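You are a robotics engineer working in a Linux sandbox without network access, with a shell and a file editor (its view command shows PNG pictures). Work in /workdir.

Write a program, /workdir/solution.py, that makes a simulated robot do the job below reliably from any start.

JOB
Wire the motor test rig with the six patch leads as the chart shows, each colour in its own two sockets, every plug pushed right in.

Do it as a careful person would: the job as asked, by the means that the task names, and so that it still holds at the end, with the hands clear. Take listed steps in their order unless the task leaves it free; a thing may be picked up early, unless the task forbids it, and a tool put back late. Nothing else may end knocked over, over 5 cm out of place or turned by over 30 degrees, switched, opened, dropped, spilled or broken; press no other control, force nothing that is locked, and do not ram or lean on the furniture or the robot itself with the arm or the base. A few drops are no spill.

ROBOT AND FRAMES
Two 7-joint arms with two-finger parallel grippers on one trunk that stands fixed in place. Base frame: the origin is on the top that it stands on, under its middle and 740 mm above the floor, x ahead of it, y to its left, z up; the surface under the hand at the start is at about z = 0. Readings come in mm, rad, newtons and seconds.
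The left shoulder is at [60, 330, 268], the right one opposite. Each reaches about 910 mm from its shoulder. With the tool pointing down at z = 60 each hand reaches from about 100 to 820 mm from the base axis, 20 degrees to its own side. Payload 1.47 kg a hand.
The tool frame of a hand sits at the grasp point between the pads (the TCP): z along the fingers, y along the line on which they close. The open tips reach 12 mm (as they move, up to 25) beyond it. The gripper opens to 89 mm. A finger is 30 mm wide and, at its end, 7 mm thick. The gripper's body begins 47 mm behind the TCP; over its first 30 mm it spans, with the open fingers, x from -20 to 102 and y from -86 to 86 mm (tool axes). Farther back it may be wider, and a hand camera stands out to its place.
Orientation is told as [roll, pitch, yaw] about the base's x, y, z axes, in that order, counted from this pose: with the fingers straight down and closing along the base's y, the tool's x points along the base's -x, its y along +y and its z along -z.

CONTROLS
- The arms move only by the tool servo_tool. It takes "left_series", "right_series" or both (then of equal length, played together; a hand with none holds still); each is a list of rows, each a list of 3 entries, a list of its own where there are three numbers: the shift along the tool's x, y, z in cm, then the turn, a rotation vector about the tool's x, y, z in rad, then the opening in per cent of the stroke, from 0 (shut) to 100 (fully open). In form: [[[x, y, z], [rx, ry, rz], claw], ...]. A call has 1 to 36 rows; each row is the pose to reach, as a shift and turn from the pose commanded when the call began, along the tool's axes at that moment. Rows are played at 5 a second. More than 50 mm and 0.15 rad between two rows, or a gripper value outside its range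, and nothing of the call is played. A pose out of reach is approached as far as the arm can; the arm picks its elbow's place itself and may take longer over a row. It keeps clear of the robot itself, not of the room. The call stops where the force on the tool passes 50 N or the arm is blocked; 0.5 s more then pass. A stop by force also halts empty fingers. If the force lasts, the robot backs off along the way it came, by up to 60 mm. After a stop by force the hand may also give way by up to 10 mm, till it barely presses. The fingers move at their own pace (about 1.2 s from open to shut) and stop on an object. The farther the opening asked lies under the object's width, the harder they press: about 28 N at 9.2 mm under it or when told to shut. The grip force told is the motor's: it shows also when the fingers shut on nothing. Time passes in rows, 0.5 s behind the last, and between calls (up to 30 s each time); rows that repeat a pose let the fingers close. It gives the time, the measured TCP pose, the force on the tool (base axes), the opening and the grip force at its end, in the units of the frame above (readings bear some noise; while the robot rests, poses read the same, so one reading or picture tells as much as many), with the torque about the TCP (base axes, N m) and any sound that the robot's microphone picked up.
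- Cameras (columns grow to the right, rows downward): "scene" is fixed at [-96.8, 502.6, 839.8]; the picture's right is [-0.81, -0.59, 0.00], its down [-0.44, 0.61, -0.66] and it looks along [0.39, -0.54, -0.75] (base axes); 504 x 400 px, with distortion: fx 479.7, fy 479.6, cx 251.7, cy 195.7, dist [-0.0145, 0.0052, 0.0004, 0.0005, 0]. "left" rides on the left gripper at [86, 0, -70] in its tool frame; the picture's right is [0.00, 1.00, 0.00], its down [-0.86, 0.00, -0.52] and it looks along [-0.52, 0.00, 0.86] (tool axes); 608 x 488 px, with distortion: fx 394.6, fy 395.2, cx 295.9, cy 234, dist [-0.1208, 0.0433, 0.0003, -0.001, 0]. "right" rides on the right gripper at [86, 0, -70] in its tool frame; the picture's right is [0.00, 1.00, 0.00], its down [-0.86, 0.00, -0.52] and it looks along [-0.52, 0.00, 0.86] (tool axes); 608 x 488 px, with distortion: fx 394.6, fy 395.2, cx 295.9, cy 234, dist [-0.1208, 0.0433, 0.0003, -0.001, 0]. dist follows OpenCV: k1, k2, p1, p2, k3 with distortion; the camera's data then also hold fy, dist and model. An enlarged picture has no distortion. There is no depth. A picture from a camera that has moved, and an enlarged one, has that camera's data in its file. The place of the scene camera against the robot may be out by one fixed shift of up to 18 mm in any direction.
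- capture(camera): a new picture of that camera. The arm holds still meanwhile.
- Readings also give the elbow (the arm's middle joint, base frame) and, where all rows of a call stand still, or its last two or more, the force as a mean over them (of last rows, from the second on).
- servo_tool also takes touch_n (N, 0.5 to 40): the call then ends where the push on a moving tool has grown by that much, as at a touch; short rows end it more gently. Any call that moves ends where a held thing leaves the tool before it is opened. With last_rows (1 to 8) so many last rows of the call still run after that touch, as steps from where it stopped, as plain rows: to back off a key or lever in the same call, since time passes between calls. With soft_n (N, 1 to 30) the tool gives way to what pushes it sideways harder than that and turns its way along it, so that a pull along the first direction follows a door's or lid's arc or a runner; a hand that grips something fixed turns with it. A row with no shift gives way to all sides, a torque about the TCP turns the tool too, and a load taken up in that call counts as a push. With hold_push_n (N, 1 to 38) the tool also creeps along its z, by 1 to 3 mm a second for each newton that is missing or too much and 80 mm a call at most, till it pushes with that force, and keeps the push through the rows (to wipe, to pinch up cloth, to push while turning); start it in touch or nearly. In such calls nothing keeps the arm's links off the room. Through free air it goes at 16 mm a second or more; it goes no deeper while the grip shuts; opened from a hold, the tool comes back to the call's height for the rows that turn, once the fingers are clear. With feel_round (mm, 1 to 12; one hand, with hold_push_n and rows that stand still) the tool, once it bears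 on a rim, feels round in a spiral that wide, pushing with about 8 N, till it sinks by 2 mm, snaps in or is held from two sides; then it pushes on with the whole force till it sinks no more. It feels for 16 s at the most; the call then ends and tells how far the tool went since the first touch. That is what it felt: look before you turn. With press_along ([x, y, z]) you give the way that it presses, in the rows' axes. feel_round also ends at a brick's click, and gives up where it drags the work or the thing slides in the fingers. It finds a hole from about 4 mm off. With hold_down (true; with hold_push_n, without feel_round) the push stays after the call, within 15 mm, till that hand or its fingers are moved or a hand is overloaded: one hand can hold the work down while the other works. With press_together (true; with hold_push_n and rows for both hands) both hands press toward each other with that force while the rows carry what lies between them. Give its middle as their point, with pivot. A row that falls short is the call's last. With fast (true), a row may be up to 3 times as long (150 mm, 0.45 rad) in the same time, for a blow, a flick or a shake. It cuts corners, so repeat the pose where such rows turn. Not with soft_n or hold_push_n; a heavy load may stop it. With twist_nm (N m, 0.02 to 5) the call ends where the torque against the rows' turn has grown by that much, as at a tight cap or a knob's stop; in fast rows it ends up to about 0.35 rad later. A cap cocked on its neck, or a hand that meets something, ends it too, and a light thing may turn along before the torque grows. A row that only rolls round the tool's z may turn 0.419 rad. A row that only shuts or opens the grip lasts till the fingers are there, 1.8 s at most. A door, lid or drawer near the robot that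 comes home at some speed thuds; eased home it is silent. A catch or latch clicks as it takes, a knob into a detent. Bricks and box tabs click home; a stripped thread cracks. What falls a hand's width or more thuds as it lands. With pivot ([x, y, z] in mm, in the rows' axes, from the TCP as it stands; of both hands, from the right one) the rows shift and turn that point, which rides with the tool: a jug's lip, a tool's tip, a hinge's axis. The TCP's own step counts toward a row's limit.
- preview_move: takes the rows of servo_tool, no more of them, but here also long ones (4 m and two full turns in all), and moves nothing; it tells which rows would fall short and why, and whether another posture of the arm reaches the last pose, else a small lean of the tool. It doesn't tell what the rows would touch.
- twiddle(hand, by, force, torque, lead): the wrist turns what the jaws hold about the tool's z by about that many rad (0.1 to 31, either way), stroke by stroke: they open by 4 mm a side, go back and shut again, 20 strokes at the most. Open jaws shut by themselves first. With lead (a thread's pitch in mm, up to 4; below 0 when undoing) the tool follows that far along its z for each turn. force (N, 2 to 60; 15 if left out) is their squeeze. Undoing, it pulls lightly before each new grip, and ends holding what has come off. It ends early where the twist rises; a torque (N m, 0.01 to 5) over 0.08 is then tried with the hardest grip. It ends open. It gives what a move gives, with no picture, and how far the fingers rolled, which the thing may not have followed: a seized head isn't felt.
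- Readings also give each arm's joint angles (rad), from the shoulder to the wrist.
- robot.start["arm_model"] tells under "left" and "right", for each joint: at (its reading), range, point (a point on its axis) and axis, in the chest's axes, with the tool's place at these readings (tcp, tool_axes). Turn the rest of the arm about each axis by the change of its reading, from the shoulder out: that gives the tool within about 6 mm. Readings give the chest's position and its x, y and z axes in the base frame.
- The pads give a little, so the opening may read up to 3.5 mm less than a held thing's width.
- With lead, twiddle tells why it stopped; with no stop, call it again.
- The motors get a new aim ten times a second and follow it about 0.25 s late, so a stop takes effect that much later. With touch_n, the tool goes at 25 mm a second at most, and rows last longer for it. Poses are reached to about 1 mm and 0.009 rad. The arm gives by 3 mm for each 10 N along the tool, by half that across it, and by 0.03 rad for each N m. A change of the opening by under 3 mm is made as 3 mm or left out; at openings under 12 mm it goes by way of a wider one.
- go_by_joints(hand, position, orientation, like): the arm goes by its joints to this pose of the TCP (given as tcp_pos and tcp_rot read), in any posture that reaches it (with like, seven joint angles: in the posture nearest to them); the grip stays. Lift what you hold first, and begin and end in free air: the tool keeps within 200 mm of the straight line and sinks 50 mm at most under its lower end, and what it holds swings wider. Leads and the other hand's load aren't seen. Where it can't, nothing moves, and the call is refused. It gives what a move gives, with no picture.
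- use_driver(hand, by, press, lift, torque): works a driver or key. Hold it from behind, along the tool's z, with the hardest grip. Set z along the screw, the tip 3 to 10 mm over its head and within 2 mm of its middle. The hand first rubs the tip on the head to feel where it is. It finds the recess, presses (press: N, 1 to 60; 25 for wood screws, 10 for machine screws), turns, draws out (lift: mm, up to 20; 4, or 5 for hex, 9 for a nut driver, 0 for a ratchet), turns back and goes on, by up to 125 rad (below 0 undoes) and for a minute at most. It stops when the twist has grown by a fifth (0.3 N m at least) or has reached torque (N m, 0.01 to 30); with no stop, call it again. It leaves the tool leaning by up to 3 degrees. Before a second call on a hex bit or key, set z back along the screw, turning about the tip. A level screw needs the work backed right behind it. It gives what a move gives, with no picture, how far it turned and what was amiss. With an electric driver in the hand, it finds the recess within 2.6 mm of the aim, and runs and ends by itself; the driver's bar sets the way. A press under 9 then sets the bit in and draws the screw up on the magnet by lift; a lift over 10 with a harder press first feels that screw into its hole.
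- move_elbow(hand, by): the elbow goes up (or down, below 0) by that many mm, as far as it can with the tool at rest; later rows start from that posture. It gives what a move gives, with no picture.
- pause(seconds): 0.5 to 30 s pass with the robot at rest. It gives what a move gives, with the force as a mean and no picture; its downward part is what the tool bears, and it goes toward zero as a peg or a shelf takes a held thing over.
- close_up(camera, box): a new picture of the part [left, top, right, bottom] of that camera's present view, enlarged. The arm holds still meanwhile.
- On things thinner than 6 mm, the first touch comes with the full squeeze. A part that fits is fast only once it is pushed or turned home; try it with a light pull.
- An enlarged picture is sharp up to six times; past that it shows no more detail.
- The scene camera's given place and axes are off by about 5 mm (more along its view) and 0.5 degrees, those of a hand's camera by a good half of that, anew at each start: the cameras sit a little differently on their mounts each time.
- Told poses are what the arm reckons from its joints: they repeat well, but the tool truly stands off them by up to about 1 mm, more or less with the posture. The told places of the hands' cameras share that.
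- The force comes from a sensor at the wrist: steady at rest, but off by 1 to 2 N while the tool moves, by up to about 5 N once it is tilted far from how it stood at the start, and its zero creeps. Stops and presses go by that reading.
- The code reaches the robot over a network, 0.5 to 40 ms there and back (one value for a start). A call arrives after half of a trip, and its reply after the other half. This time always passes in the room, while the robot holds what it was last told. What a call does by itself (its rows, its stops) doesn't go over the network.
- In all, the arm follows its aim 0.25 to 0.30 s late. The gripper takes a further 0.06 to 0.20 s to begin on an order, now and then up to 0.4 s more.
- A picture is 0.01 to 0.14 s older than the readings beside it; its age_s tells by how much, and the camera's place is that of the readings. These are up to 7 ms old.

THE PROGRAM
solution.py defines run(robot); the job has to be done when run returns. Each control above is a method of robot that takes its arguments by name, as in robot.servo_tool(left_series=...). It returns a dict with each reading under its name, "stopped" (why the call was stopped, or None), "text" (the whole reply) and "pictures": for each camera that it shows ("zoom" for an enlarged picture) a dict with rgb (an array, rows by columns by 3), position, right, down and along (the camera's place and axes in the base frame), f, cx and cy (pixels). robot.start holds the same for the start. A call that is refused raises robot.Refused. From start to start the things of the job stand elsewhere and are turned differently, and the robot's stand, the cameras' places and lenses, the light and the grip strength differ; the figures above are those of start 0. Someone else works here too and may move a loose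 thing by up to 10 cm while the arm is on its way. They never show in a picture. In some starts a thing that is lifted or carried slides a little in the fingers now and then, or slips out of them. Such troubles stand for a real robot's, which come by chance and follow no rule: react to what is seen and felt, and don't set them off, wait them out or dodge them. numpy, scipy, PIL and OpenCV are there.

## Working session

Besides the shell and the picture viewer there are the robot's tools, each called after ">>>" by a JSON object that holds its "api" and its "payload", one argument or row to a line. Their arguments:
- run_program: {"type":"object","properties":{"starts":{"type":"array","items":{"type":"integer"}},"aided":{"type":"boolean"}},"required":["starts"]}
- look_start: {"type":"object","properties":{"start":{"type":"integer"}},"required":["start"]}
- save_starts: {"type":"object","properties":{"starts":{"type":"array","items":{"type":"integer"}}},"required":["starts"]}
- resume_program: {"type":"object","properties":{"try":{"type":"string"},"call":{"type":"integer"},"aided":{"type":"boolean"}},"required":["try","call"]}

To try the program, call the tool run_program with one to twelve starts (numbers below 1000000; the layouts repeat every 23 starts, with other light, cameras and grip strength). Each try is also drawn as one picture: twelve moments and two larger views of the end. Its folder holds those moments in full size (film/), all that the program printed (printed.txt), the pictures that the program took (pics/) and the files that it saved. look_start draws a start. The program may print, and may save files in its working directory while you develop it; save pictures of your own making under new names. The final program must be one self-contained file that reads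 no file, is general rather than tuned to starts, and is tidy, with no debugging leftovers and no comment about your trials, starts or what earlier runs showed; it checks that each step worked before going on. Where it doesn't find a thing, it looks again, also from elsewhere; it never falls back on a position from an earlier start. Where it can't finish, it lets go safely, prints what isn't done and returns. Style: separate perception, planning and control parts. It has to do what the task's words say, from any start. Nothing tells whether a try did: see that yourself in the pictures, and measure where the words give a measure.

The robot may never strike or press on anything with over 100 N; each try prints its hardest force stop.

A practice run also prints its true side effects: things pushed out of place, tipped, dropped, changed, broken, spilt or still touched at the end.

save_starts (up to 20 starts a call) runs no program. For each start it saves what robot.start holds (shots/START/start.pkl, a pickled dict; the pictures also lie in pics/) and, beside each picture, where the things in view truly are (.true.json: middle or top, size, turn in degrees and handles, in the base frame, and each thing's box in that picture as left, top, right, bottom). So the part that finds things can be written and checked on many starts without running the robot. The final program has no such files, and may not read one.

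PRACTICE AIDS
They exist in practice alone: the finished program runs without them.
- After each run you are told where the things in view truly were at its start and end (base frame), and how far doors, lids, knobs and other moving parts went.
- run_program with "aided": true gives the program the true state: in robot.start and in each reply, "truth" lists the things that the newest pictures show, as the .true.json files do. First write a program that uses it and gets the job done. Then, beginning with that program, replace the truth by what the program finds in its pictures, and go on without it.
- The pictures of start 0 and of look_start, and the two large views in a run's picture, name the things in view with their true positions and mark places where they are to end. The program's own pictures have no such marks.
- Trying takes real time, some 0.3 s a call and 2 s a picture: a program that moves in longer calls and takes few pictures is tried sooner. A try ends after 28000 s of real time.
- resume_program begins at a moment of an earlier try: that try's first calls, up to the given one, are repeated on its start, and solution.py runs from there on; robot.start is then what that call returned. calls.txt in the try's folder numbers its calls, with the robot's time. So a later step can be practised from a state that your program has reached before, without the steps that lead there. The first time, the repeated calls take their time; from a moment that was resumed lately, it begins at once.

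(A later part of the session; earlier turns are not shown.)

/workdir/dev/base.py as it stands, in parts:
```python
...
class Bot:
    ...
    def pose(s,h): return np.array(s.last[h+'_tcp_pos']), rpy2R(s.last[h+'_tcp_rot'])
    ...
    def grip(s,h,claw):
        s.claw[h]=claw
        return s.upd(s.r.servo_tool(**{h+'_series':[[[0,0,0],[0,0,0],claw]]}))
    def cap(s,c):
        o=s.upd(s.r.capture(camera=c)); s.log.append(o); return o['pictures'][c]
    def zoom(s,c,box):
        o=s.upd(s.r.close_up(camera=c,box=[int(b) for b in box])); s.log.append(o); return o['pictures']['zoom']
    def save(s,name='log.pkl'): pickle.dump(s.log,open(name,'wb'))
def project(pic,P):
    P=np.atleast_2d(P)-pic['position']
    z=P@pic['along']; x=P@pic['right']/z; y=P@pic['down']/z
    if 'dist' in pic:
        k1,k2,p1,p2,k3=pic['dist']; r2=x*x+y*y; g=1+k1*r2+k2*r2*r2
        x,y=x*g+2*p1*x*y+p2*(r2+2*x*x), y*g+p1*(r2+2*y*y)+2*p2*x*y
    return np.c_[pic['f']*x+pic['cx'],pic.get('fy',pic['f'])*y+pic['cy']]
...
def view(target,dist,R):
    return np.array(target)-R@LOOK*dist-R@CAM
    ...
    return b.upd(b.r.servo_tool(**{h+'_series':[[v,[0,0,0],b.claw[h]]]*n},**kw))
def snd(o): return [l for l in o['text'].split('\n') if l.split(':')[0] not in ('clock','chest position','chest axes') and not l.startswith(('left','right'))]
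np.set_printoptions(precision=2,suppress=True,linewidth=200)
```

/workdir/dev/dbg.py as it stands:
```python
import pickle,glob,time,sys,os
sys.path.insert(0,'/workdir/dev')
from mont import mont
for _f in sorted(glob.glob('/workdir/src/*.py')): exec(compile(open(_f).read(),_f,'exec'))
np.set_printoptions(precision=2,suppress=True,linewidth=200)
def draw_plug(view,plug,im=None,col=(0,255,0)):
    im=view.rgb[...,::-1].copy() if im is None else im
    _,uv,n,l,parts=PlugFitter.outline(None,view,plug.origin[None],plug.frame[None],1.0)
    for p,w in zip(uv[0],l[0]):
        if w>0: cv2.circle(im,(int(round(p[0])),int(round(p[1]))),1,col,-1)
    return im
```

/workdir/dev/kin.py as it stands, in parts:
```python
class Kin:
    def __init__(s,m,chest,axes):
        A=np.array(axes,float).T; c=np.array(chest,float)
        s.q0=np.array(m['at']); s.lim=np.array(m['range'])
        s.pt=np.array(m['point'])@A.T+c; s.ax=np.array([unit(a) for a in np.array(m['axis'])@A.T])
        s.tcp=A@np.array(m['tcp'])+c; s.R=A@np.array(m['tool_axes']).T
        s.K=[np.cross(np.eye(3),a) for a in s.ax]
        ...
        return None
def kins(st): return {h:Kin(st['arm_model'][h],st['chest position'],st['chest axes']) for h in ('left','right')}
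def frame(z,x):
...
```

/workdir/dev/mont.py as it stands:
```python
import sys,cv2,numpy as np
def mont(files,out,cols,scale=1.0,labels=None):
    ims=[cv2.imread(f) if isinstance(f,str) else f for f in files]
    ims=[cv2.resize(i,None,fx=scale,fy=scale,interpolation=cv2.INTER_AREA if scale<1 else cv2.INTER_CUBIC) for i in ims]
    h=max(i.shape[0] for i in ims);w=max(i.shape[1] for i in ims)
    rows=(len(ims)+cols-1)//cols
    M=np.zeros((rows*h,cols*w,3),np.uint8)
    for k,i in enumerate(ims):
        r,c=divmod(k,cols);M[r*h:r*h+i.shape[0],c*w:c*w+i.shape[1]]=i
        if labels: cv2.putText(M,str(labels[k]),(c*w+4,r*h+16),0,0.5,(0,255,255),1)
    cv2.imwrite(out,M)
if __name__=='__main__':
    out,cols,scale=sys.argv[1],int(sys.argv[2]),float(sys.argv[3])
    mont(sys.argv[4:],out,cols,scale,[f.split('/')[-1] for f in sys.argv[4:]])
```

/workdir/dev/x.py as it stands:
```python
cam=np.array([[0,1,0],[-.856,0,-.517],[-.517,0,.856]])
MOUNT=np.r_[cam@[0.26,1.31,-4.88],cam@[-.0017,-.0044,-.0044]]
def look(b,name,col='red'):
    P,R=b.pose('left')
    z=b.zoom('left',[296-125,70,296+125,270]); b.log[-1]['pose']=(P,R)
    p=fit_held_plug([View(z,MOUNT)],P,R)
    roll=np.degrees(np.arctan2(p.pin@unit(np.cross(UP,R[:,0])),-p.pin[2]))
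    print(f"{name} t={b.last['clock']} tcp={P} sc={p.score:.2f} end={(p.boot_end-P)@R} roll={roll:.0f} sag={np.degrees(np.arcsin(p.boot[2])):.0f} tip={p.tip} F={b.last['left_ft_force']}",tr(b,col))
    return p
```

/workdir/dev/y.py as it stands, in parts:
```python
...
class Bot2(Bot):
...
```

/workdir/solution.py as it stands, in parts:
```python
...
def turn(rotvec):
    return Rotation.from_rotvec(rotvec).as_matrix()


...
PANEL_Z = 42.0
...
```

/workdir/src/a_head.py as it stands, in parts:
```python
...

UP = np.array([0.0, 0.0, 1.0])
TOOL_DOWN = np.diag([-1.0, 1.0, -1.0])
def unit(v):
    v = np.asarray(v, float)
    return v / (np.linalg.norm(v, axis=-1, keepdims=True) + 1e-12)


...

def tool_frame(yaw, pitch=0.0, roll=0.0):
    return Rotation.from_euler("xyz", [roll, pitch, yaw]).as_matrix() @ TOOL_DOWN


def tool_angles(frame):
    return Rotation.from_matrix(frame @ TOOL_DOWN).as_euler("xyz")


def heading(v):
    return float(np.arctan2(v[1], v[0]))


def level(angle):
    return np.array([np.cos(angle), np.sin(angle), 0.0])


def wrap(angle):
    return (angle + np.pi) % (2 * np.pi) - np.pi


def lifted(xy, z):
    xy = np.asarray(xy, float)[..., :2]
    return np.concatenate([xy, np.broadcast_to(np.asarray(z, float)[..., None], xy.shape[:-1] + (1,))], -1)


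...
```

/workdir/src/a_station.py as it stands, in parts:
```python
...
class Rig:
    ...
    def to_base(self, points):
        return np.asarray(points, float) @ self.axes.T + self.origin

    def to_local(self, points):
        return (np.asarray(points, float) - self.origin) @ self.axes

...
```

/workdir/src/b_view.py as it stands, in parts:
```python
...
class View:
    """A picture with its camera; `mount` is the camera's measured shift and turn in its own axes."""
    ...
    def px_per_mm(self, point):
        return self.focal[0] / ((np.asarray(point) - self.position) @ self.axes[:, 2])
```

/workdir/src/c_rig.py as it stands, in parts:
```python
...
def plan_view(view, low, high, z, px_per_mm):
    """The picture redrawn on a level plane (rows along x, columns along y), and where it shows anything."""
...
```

```bash
cd /workdir; cat >> src/c_rig.py <<'E'


def ring_kernel(inner, outer, px_per_mm):
    half = int(np.ceil(outer * px_per_mm)) + 1
    radius = np.hypot(*np.mgrid[-half:half + 1, -half:half + 1])
    kernel = np.clip(outer * px_per_mm - radius + 0.5, 0, 1) * np.clip(radius - inner * px_per_mm + 0.5, 0, 1)
    return (kernel / kernel.sum()).astype(np.float32)


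def ring_likeness(rgb, px_per_mm):
    """How well each place of a plan view matches a socket: a dark ring on the panel, with a dark hole."""
    log = np.log(rgb.mean(-1).astype(np.float32) + 20)
    panel, ring = (ring_kernel(*radii, px_per_mm) for radii in ((8.0, 9.5), (6.2, 7.4)))
    sectors = []
    for angle in np.arange(6) * np.pi / 3:
        means = []
        for kernel in (panel, ring):
            half = len(kernel) // 2
            rows, columns = np.mgrid[-half:half + 1, -half:half + 1]
            part = kernel * np.maximum(np.cos(np.arctan2(columns, rows) - angle), 0) ** 4
            means.append(cv2.filter2D(log, -1, (part / part.sum()).astype(np.float32)))
        sectors.append(means[0] - means[1])
    metal, hole = (cv2.filter2D(log, -1, ring_kernel(*radii, px_per_mm)) for radii in ((3.2, 5.2), (-1, 2.0)))
    return np.min(sectors, 0) + 0.3 * np.clip(metal - hole, -0.5, 0.5)


def sight_sockets(view, rig):
    """The pixel places of the empty sockets that the view shows, by socket number."""
    scale, search = 2.0, 30
    low = rig.origin[:2] - [150, 230]
    rgb, shown = plan_view(view, low, low + [300, 460], PANEL_Z, scale)
    likeness = ring_likeness(rgb, scale) * ndimage.binary_erosion(shown, iterations=int(10 * scale))
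    spread = cv2.GaussianBlur(cv2.dilate(np.clip(likeness, 0, 0.3), np.ones((7, 7), np.uint8)), (0, 0), 2)
    reach = int(search * scale)

    def pattern(yaw):
        places = Rig(*rig.place[:2], rig.place[2] + yaw).to_base(SOCKET_POINTS)[:, :2]
        cells = np.round((places - low) * scale).astype(int)
        total = sum(spread[r - reach:r + reach + 1, c - reach:c + reach + 1] for r, c in cells)
        return total.max(), cells + np.unravel_index(total.argmax(), total.shape) - reach

    _, cells = max((pattern(yaw) for yaw in np.radians(np.arange(-5, 6))), key=lambda p: p[0])
    sightings = {}
    for number, cell in enumerate(cells):
        window = likeness[cell[0] - 8:cell[0] + 9, cell[1] - 8:cell[1] + 9]
        if window.shape == (17, 17) and window.max() > 0.2:
            peak = ndimage.center_of_mass(np.maximum(window - 0.6 * window.max(), 0))
            sightings[number] = view.project(lifted(low + (cell - 8 + peak) / scale, PANEL_Z))
    return sightings


def calibrate(sighted, rig):
    """The rig's place and each hand camera's mount, from (hand, picture, sightings) triples; and the misfit."""
    spread = np.tile([3.0] * 3 + [0.005] * 3, 2)

    def unpack(values):
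        return Rig(*values[:3]), dict(zip(HANDS, values[3:].reshape(2, 6)))

    def misfit(values):
        trial, mounts = unpack(values)
        sockets = trial.to_base(SOCKET_POINTS)
        gaps = [(View(picture, mounts[hand]).project(sockets[list(seen)]) - list(seen.values())).ravel() / 0.6
                for hand, picture, seen in sighted if seen]
        return np.concatenate(gaps + [values[3:] / spread])

    fit = least_squares(misfit, np.r_[rig.place, np.zeros(12)], loss="soft_l1", x_scale=np.r_[3, 3, 0.01, spread])
    return *unpack(fit.x), 0.6 * float(np.percentile(np.abs(fit.fun[:-12]), 80))
E
python3 - <<'E'
s=open('/workdir/src/a_head.py').read()
s=s.replace('UP = np.array','HANDS = ("left", "right")\nUP = np.array')
s=s.replace('''def tool_frame(yaw, pitch=0.0, roll=0.0):
    return Rotation.from_euler("xyz", [roll, pitch, yaw]).as_matrix() @ TOOL_DOWN


def tool_angles(frame):
    return Rotation.from_matrix(frame @ TOOL_DOWN).as_euler("xyz")


def heading(v):
    return float(np.arctan2(v[1], v[0]))


def level(angle):
    return np.array([np.cos(angle), np.sin(angle), 0.0])
''','''def frames_of(poses):
    """Tool frames of poses; a pose is x, y, z, roll, pitch, yaw."""
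    angles = np.asarray(poses, float)[..., 3:]
    return Rotation.from_euler("xyz", angles.reshape(-1, 3)).as_matrix().reshape(angles.shape + (3,)) @ TOOL_DOWN


def pose_of(position, frame):
    return np.concatenate([position, Rotation.from_matrix(frame @ TOOL_DOWN).as_euler("xyz")], -1)


def carried(poses, points):
    """Where points that are given in the tool's axes are at each pose."""
    return np.asarray(points, float) @ frames_of(poses).swapaxes(-1, -2) + np.asarray(poses)[..., None, :3]


def pose_with(point, place, angles):
    """The pose of these angles that brings a point of the tool to a place."""
    place, angles = np.broadcast_arrays(np.asarray(place, float), np.asarray(angles, float))
    return np.concatenate([place - frames_of(np.concatenate([place, angles], -1)) @ point, angles], -1)


def shifted(pose, shift):
    return pose + np.concatenate([shift, np.zeros_like(shift)], -1)


def raised(pose, height):
    return shifted(pose, np.asarray(height, float)[..., None] * UP)


def heading(v):
    return np.arctan2(v[..., 1], v[..., 0])


def level(angle):
    return np.stack([np.cos(angle), np.sin(angle), 0.0 * angle], -1)
''')
open('/workdir/src/a_head.py','w').write(s)
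E
cat > src/g_arm.py <<'E'

# ======================================================================
# Planning: the arms' kinematics and the room round them
# ======================================================================

CAMERA_PLACE = np.array([86.0, 0.0, -70.0])
CAMERA_AXES = np.column_stack([[0, 1, 0], unit([-0.856, 0, -0.517]), unit([-0.517, 0, 0.856])])
FINGER_HALF_WIDTH, FINGER_THICKNESS = 15.0, 7.0


def finger_reach(opening):
    """How far the finger ends stand beyond the TCP."""
    return float(np.interp(opening, [0, 12, 25, 53, 89], [24.2, 24.8, 24.6, 21.7, 11.8]))


def hand_boxes(opening):
    """The gripper as boxes in the tool's axes: x from, x to, y from, y to, z from, z to."""
    gap, end = opening / 2, finger_reach(opening)
    finger = [(-15, 15, gap, gap + FINGER_THICKNESS, end - 17, end),
              (-15, 15, gap, gap + 13, end - 40, end - 17),
              (-16, 16, gap + 5, gap + 28, end - 54, end - 36),
              (-18, 18, 12, max(58, gap + 42), -62, end - 54)]
    mirrored = [(x0, x1, -y1, -y0, z0, z1) for x0, x1, y0, y1, z0, z1 in finger]
    body = [(-22, 22, -55, 55, -77, -47), (-40, 40, -58, 58, -150, -77),
            (78, 96, -22, 22, -84, -64), (85, 107, -22, 22, -100, -80)]
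    return np.array(finger + mirrored + body, float)


def hand_points(opening, spacing=12.0):
    """Points along the edges and end faces of the gripper's boxes."""
    points = []
    for box in hand_boxes(opening):
        size = spacing * (1.0 if box[5] > -45 else 2.0)
        ticks = [np.linspace(box[2 * i], box[2 * i + 1], int(np.ceil((box[2 * i + 1] - box[2 * i]) / size)) + 1)
                 for i in range(3)]
        grid = np.array(list(itertools.product(*ticks)))
        faces = (grid == box[0::2]) | (grid == box[1::2])
        points.append(grid[(faces.sum(1) >= 2) | (grid[:, 2] == box[5])])
    return np.vstack(points)


class Kinematics:
    """One arm's joints, for many postures at once."""

    def __init__(self, start, hand):
        model, chest = start["arm_model"][hand], np.array(start["chest position"], float)
        axes = np.array(start["chest axes"], float)
        self.rest, self.limits = np.array(model["at"]), np.array(model["range"])
        self.points, self.axes = np.array(model["point"]) @ axes + chest, unit(np.array(model["axis"]) @ axes)
        self.tcp, self.tool = np.array(model["tcp"]) @ axes + chest, (np.array(model["tool_axes"]) @ axes).T
        self.crosses = [np.cross(np.eye(3), axis) for axis in self.axes]
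        self.shoulder, self.sense = self.points[0], np.sign(self.axes[0, 2])

    def forward(self, joints):
        """TCPs, tool frames, and a point on and the direction of each joint's axis."""
        frame, shift = np.tile(np.eye(3), (len(joints), 1, 1)), np.zeros((len(joints), 3))
        points, axes = np.empty((2, len(joints), 7, 3))
        change = (joints - self.rest)[..., None, None]
        for i, cross in enumerate(self.crosses):
            points[:, i], axes[:, i] = frame @ self.points[i] + shift, frame @ self.axes[i]
            frame = frame @ (np.eye(3) + np.sin(change[:, i]) * cross + (1 - np.cos(change[:, i])) * (cross @ cross))
            shift = points[:, i] - frame @ self.points[i]
        return frame @ self.tcp + shift, frame @ self.tool, points, axes

    def approach(self, joints, poses, rounds):
        """Least joint motion toward the poses, as the servo makes it; and the error before the last round."""
        frames = frames_of(poses)
        for _ in range(rounds):
            tcp, tool, points, axes = self.forward(joints)
            error = np.hstack([(poses[..., :3] - tcp) / 300,
                               Rotation.from_matrix(frames @ tool.swapaxes(1, 2)).as_rotvec()])
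            rates = np.concatenate([np.cross(axes, tcp[:, None] - points) / 300, axes], -1)
            change = (rates @ np.linalg.solve(rates.swapaxes(1, 2) @ rates + 1e-3 * np.eye(6), error[..., None]))[..., 0]
            joints = joints + change * np.minimum(1, 0.6 / (np.abs(change).max(1, keepdims=True) + 1e-9))
        return joints, np.linalg.norm(error, axis=1)

    def postures(self, poses, present):
        """Various postures that reach the poses, and the number of the pose that each belongs to."""
        seeds = np.array([(-swivel, 0.1, swivel, 1.9, wrist, 1.1, 0.0)
                          for swivel in (-1.4, -0.7, 0.0, 0.7, 1.4) for wrist in (-1.5, 0.0, 1.5)])
        bearing = heading(poses[:, :3] - 250 * frames_of(poses)[:, :, 2] - self.shoulder)
        joints = seeds + (self.sense * bearing)[:, None, None] * np.eye(7)[0]
        joints = np.concatenate([joints, np.tile(present, (len(poses), 1, 1))], 1)
        numbers = np.repeat(np.arange(len(poses)), joints.shape[1])
        joints, wanted = joints.reshape(-1, 7), poses[numbers]
        spin = Rotation.from_matrix(self.forward(joints)[1].swapaxes(1, 2) @ frames_of(wanted)).as_quat()
        joints[:, 6] += self.sense * 2 * np.arctan2(spin[:, 2], spin[:, 3])
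        joints, error = self.approach(joints, wanted, 12)
        joints[:, 0::2] = wrap(joints[:, 0::2])
        good = (error < 0.003) & (self.joint_margin(joints) > 0)
        joints, numbers = joints[good], numbers[good]
        _, first = np.unique(np.c_[numbers, np.round(joints / 0.35)], axis=0, return_index=True)
        return joints[first], numbers[first]

    def joint_margin(self, joints):
        """Distance from the joints' limits and from a stretched elbow, as mm."""
        free = np.minimum(joints - self.limits[:, 0], self.limits[:, 1] - joints).min(-1)
        return 250 * (np.minimum(free, joints[..., 3] - 0.45) - 0.04)

    LINK_RADII = np.array([95, 66, 66, 66, 80, 62, 56, 56, 66, 52, 46, 60, 52, 30, 24], float)
    HAND_SPHERES = np.array([(0, 0, -110), (0, 0, -55), (90, 0, -82), (0, 0, 2)], float)
    UPPER_ARM, WRIST_AND_HAND, HAND = slice(0, 4), slice(8, 15), slice(11, 15)

    def spheres(self, joints):
        """Centres of the spheres that stand for the links and the hand."""
        tcp, tool, points, axes = self.forward(joints)
        shoulder, upper, elbow, wrist, flange = (points[:, i] for i in (0, 2, 3, 4, 6))
        forearm = axes[:, 4] * ((elbow - wrist) * axes[:, 4]).sum(-1, keepdims=True)
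        links = [shoulder + k * (upper - shoulder) for k in (0, 0.35, 0.65, 0.95)] + [elbow]
        links += [wrist + k * forearm for k in (0.85, 0.6, 0.3, 0)] + [flange - k * tool[:, :, 2] for k in (105, 35)]
        return np.concatenate([np.stack(links, 1), self.HAND_SPHERES @ tool.swapaxes(1, 2) + tcp[:, None]], 1)


def segment_distance(points, a, b):
    along = np.clip((points - a) @ (b - a) / ((b - a) @ (b - a) + 1e-9), 0, 1)
    return np.linalg.norm(points - a - along[..., None] * (b - a), axis=-1)


class Room:
    """Clearances from the furniture and from the robot itself."""

    POST = [((0, 0, 0), (0, 0, 110), 52), ((20, 0, 115), (-90, 0, 115), 40), ((-15, 0, 120), (-110, 0, 900), 30)]

    def __init__(self, rig, kinematics, joints):
        self.rig, self.kinematics, self.joints = rig, kinematics, joints
        self.chart = Chart(rig.to_base([165.0, 0.0, 0.0]), rig.place[2], half_width=290.0)
        self.columns = {hand: (lifted(k.shoulder, 0), k.shoulder, 64) for hand, k in kinematics.items()}

    def furniture_distance(self, points):
        """Distance from the table, the blocks on it, the chart and the walls; below zero inside them."""
        local = self.rig.to_local(points)
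        x, y, z = local[..., 0], local[..., 1], local[..., 2]
        distance = np.minimum.reduce([z, y - SIDE_WALL_Y, BACK_WALL_X - x, self.chart.distance(points)])
        for x0, x1, y0, y1, top in BLOCKS:
            distance = np.minimum(distance, corner_distance(np.maximum(x0 - x, x - x1), np.maximum(y0 - y, y - y1), z - top))
        return distance

    def stand_distance(self, points, hands=HANDS):
        """Distance from the robot's post and the arms' columns."""
        capsules = self.POST + [self.columns[hand] for hand in hands]
        return np.min([segment_distance(points, np.array(a, float), np.array(b, float)) - r for a, b, r in capsules], 0)

    def arm_margin(self, hand, joints, with_hand=False):
        """Least clearance of each posture; the hand counts against the furniture only if asked."""
        arm, other = self.kinematics[hand], HANDS[hand == "left"]
        centres, radii = arm.spheres(joints), arm.LINK_RADII
        furniture = self.furniture_distance(centres) - radii
        if not with_hand:
            furniture[:, arm.HAND] = np.inf
        stand = self.stand_distance(centres, [other]) - radii
        stand[:, 5:] = np.minimum(stand[:, 5:], self.stand_distance(centres[:, 5:], [hand]) - radii[5:])

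        def apart(a, a_radii, b, b_radii):
            gaps = np.linalg.norm(a[:, :, None] - b[:, None], axis=-1) - a_radii[:, None] - b_radii
            return gaps.min((1, 2))

        outer, inner = arm.WRIST_AND_HAND, arm.UPPER_ARM
        others = self.kinematics[other].spheres(self.joints[other][None])
        return np.minimum.reduce([furniture.min(1), stand.min(1), arm.joint_margin(joints),
                                  apart(centres[:, outer], radii[outer], centres[:, inner], radii[inner]),
                                  apart(centres[:, arm.HAND], radii[arm.HAND], centres[:, 5:7], radii[5:7]),
                                  apart(centres, radii, others, radii) - 15])
E
cat > src/c_schart.py <<'E'

# ======================================================================
# Perception: the chart
# ======================================================================

CHART_LEAN, CHART_HEIGHT = np.radians(27.0), 265.0


class Chart:
    """The leaning board; `foot` is the middle of its lower edge and `yaw` the way that it leans."""

    def __init__(self, foot, yaw, half_width=210.0):
        self.foot, self.yaw, self.half_width = np.asarray(foot, float), yaw, half_width
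        self.left = level(yaw + np.pi / 2)
        self.upward = np.sin(CHART_LEAN) * level(yaw) + np.cos(CHART_LEAN) * UP
        self.facing = np.cross(self.upward, self.left)

    def distance(self, points):
        offset = points - self.foot
        return corner_distance(offset @ self.facing, np.abs(offset @ self.left) - self.half_width,
                               offset[..., 2] - CHART_HEIGHT)
E
cat >> src/a_head.py <<'E'


def corner_distance(a, b, c):
    """Signed distance from a solid, given the signed distances from three of its faces."""
    outside = np.sqrt(np.maximum(a, 0) ** 2 + np.maximum(b, 0) ** 2 + np.maximum(c, 0) ** 2)
    return outside + np.minimum(np.maximum(np.maximum(a, b), c), 0)
E
cat > dev/t.py <<'E'
exec(open('/workdir/dev/dbg.py').read())
rigs=pickle.load(open('dev/rigs.pkl','rb')); ims=[]
for s in (0,3,7,14,18,21):
    st=pickle.load(open(f'shots/{s}/start.pkl','rb')); v=View(st['pictures']['scene']); im=cv2.resize(v.rgb[...,::-1],None,fx=1,fy=1)
    K={h:Kinematics(st,h) for h in HANDS}; J={h:np.array(st[h+'_joint angles']) for h in HANDS}; room=Room(Rig(*rigs[s]),K,J)
    def circ(c,r,col):
        u=v.project(c); cv2.circle(im,(int(u[0]),int(u[1])),int(r*v.px_per_mm(c)),col,1)
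    for h in HANDS:
        for c,r in zip(K[h].spheres(J[h][None])[0],K[h].LINK_RADII): circ(c,r,(0,200,0))
        print(s,h,room.arm_margin(h,J[h][None],True),end=' ')
    for a,b_,r in room.POST+list(room.columns.values()):
        for k in np.linspace(0,1,5): circ(np.array(a)*(1-k)+k*np.array(b_),r,(0,0,255))
    ims.append(im)
    t=time.time(); P=np.array([[300,100,150,0,0.9,y] for y in np.radians(np.arange(0,360,15))]); q,n=K['left'].postures(P,J['left']); print(len(q),np.bincount(n),time.time()-t)
mont(ims,'view/a.png',3,1.0)
E
python3 dev/t.py
```

```text
0 left [130.55] 0 right [56.84] 208 [ 8  8  8 12 13 14 13 10  4  6  4  8 12 11 12 11 11  9  6  5  6  7  7  3] 0.028932809829711914
3 left [115.02] 3 right [65.03] 207 [ 8  9  7 11 13 13 13 10  4  6  4  8 13 11 11 12 11  9  5  5  6  7  7  4] 0.0288848876953125
7 left [149.62] 7 right [83.42] Traceback (most recent call last):
  File "/workdir/dev/t.py", line 12, in <module>
    for k in np.linspace(0,1,5): circ(np.array(a)*(1-k)+k*np.array(b_),r,(0,0,255))
                                 ~~~~^^^^^^^^^^^^^^^^^^^^^^^^^^^^^^^^^^^^^^^^^^^^^^
  File "/workdir/dev/t.py", line 7, in circ
    u=v.project(c); cv2.circle(im,(int(u[0]),int(u[1])),int(r*v.px_per_mm(c)),col,1)
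                    ~~~~~~~~~~^^^^^^^^^^^^^^^^^^^^^^^^^^^^^^^^^^^^^^^^^^^^^^^^^^^^^^
cv2.error: OpenCV(4.12.0) /io/opencv/modules/imgproc/src/drawing.cpp:1912: error: (-215:Assertion failed) radius >= 0 && thickness <= MAX_THICKNESS && 0 <= shift && shift <= XY_SHIFT in function 'circle'
```

View /workdir/view/a.png

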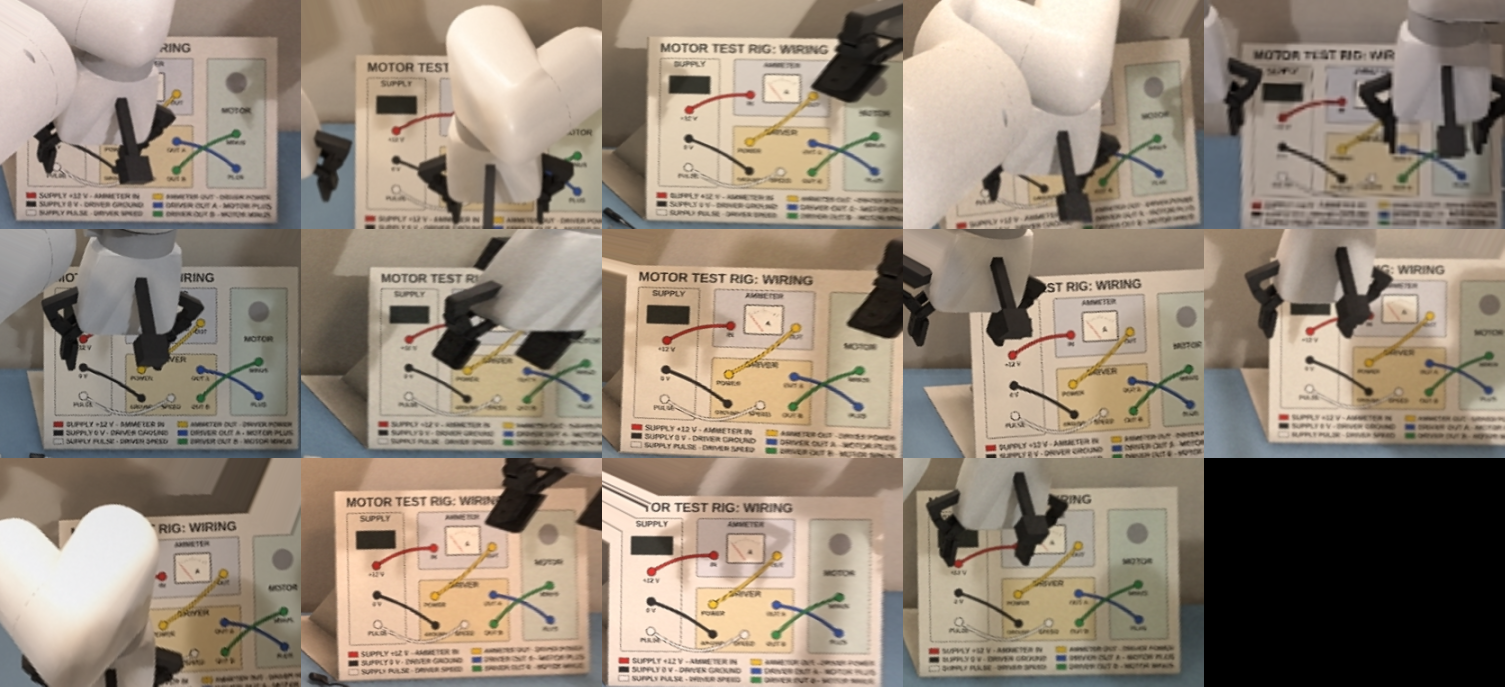

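```bash
cd /workdir; sed -i 's/u=v.project(c); cv2.circle(im,(int(u\[0\]),int(u\[1\])),int(r\*v.px_per_mm(c)),col,1)/u=v.project(c); k=v.px_per_mm(c); 0<k<3 and cv2.circle(im,(int(u[0]),int(u[1])),int(r*k),col,1)/' dev/t.py; rm view/a.png; python3 dev/t.py
```

```text
0 left [130.55] 0 right [56.84] 208 [ 8  8  8 12 13 14 13 10  4  6  4  8 12 11 12 11 11  9  6  5  6  7  7  3] 0.029472827911376953
3 left [115.02] 3 right [65.03] 207 [ 8  9  7 11 13 13 13 10  4  6  4  8 13 11 11 12 11  9  5  5  6  7  7  4] 0.02904534339904785
7 left [149.62] 7 right [83.42] 216 [ 8  9  8 12 13 14 14 11  4  6  5  9 13 10 13 11 11  8  6  5  6  7  8  5] 0.028088092803955078
14 left [68.49] 14 right [49.33] 210 [ 7  8  7 11 12 14 14 10  4  6  4  8 13 11 11 12 11  9  6  6  6  7  8  5] 0.027931928634643555
18 left [125.3] 18 right [52.14] 207 [ 7  9  8 12 12 14 14 10  4  6  4  8 12 10 11 12 11  9  5  6  6  7  7  3] 0.028644084930419922
21 left [162.95] 21 right [62.05] 207 [ 8  9  8 12 13 13 13 10  4  6  4  8 12 10 11 11 10  9  6  6  6  7  7  4] 0.027785778045654297
```

View /workdir/view/a.png

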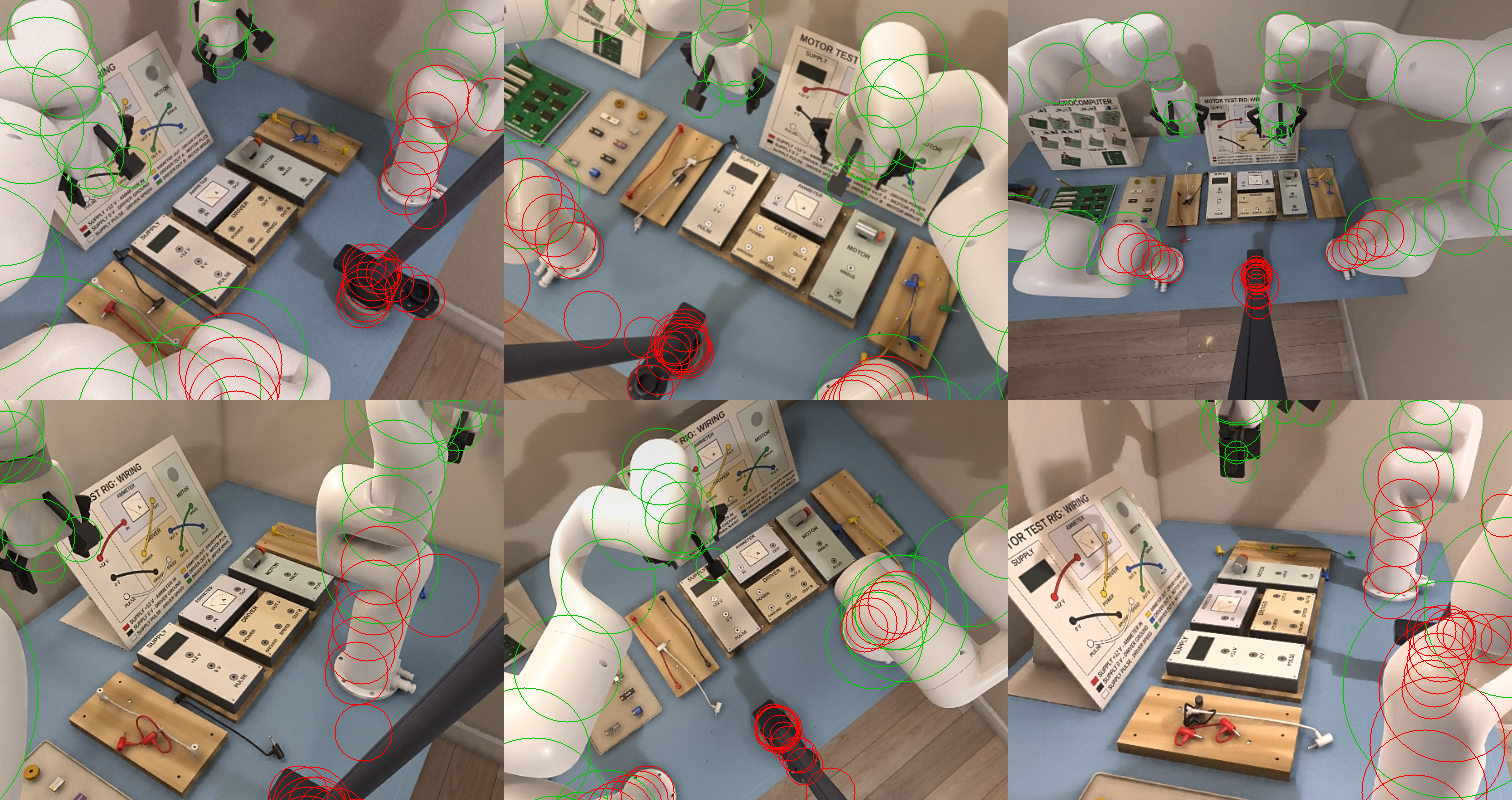

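```bash
cd /workdir; cat > dev/e17.py <<'E'
def run(robot):
    b=Bot2(robot); K={h:Kinematics(robot.start,h) for h in HANDS}
    def goq(h,q):
        q0=np.array(b.last[h+'_joint angles']); q=np.array(q,float); n=int(np.ceil(np.abs(q-q0).max()/1.0))
        for k in range(1,n+1):
            qq=q0+(q-q0)*k/n; t,R,_,_=K[h].forward(qq[None]); b.joints(h,t[0],R[0],qq)
    def aim(eye,target):
        d=unit(np.array(target,float)-eye); r=unit(np.cross(d,UP)); A=np.c_[r,np.cross(d,r),d]@turn(np.array([-0.2,0,0])); R=A@CAMERA_AXES.T
        P=pose_of(np.array(eye)-R@CAMERA_PLACE,R); q0=np.array(b.last['left_joint angles'])
        q,_=K['left'].postures(P[None],q0); q=q[np.abs(q-q0).sum(1).argmin()]; goq('left',q)
    def snap():
        b.cap('left'); b.log[-1]['q']=np.array(b.last['right_joint angles']); b.log[-1]['pose']=b.pose('right'); b.log[-1]['open']=b.last['right_opening']
    goq('left',[0,-0.3,0,1.7,0,1.7,0])
    aim(np.array([330,450,600.]),[100,-330,520])
    br=np.arctan2(780,270)
    goq('right',[-0.5,-0.2,0,1.5,0,1.8,0]); goq('right',[br-np.pi/2,0,0,1.57,0,1.57,0]); snap()
    goq('right',[br,0,0,0.9,0,1.2,0]); snap()
    goq('right',[0.5,0,0,1.57,0,1.57,0]); b.grip('right',24)
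    P,R=b.pose('right'); aim(np.array([P[0],P[1]+430,P[2]+70]),P+[0,0,70])
    for j7 in (0.5,0.5-np.pi/2):
        goq('right',[0.5,0,0,1.57,0,1.57,j7]); b.zoom('left',[296-150,40,296+150,280]); b.log[-1]['q']=np.array(b.last['right_joint angles']); b.log[-1]['pose']=b.pose('right'); b.log[-1]['open']=b.last['right_opening']
    b.save()
E
cat src/*.py dev/base.py dev/kin.py dev/x.py dev/y.py dev/e17.py > solution.py; ls src
```

```text
a_head.py
a_station.py
b_view.py
c_rig.py
c_schart.py
d_plug.py
g_arm.py
```

>>> {"api": "run_program", "payload": {
  "starts": [14],
  "aided": true
}}

```text
start 14: the program ran to its end; ended at 32 s after 20 calls; force stops 0; side effects: none; picture: runs/021_start14/film.png
truly, at the start (base frame, mm): red patch lead middle [306.0, 3.0, 31.0]; red banana plug middle [297.0, 4.0, 32.0], turned 160.0 degrees; red banana plug middle [337.0, 33.0, 26.0], turned -150.0 degrees; black patch lead middle [218.0, -88.0, 3.0]; black banana plug middle [128.0, -92.0, 12.0], turned 49.0 degrees; black banana plug middle [317.0, -84.0, 15.0], turned -171.0 degrees; white patch lead middle [330.0, -15.0, 24.0]; white banana plug middle [230.0, -11.0, 24.0], turned 0.0 degrees; white banana plug middle [430.0, -11.0, 24.0], turned 180.0 degrees; yellow patch lead middle [330.0, -623.0, 24.0]; yellow banana plug middle [230.0, -619.0, 24.0], turned 0.0 degrees; yellow banana plug middle [430.0, -619.0, 24.0], turned 180.0 degrees; blue patch lead middle [122.0, -599.0, 11.0]; blue banana plug middle [44.0, -614.0, 10.0], turned -146.0 degrees; blue banana plug middle [218.0, -588.0, 25.0], turned -171.0 degrees; green patch lead middle [226.0, -669.0, 21.0]
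truly, at the end (base frame, mm): red patch lead middle [306.0, 3.0, 31.0]; red banana plug middle [297.0, 4.0, 32.0], turned 160.0 degrees; red banana plug middle [337.0, 33.0, 26.0], turned -150.0 degrees; black patch lead middle [218.0, -88.0, 3.0]; black banana plug middle [128.0, -92.0, 12.0], turned 49.0 degrees; black banana plug middle [317.0, -84.0, 15.0], turned -171.0 degrees; white patch lead middle [330.0, -15.0, 24.0]; white banana plug middle [230.0, -11.0, 24.0], turned 0.0 degrees; white banana plug middle [430.0, -11.0, 24.0], turned 180.0 degrees; yellow patch lead middle [330.0, -623.0, 24.0]; yellow banana plug middle [230.0, -619.0, 24.0], turned 0.0 degrees; yellow banana plug middle [430.0, -619.0, 24.0], turned 180.0 degrees; blue patch lead middle [122.0, -599.0, 11.0]; blue banana plug middle [44.0, -614.0, 10.0], turned -146.0 degrees; blue banana plug middle [218.0, -588.0, 25.0], turned -171.0 degrees; green patch lead middle [226.0, -669.0, 21.0]
```

```bash
cd /workdir && ls && ls src dev runs && wc -l src/*.py dev/*.py
```

```text
dev
pics
runs
shots
solution.py
src
start0
view
dev:
base.py
dbg.py
e1.py
e10.py
e11.py
e12.py
e13.py
e14.py
e15.py
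e16.py
e17.py
e2.py
e3.py
e4.py
e5.py
e6.py
e7.py
e8.py
e9.py
kin.py
mont.py
rigs.pkl
t.py
x.py
y.py

runs:
003_start0
004_start0
005_start0
006_start0
007_start0
008_start0
009_start0
010_start0
011_start0
012_start0
013_start0
014_start0
015_start0
016_start0
017_start0
018_start0
019_start0
020_start0
021_start14

src:
a_head.py
a_station.py
b_view.py
c_rig.py
c_schart.py
d_plug.py
g_arm.py
   93 src/a_head.py
   50 src/a_station.py
   51 src/b_view.py
  115 src/c_rig.py
   21 src/c_schart.py
  216 src/d_plug.py
  162 src/g_arm.py
   56 dev/base.py
   11 dev/dbg.py
   28 dev/e1.py
   48 dev/e10.py
    9 dev/e11.py
   28 dev/e12.py
   34 dev/e13.py
   26 dev/e14.py
   23 dev/e15.py
   17 dev/e16.py
   22 dev/e17.py
   25 dev/e2.py
   21 dev/e3.py
   28 dev/e4.py
   34 dev/e5.py
   20 dev/e6.py
   28 dev/e7.py
   20 dev/e8.py
   18 dev/e9.py
   26 dev/kin.py
   14 dev/mont.py
   15 dev/t.py
    9 dev/x.py
   39 dev/y.py
 1307 total
```

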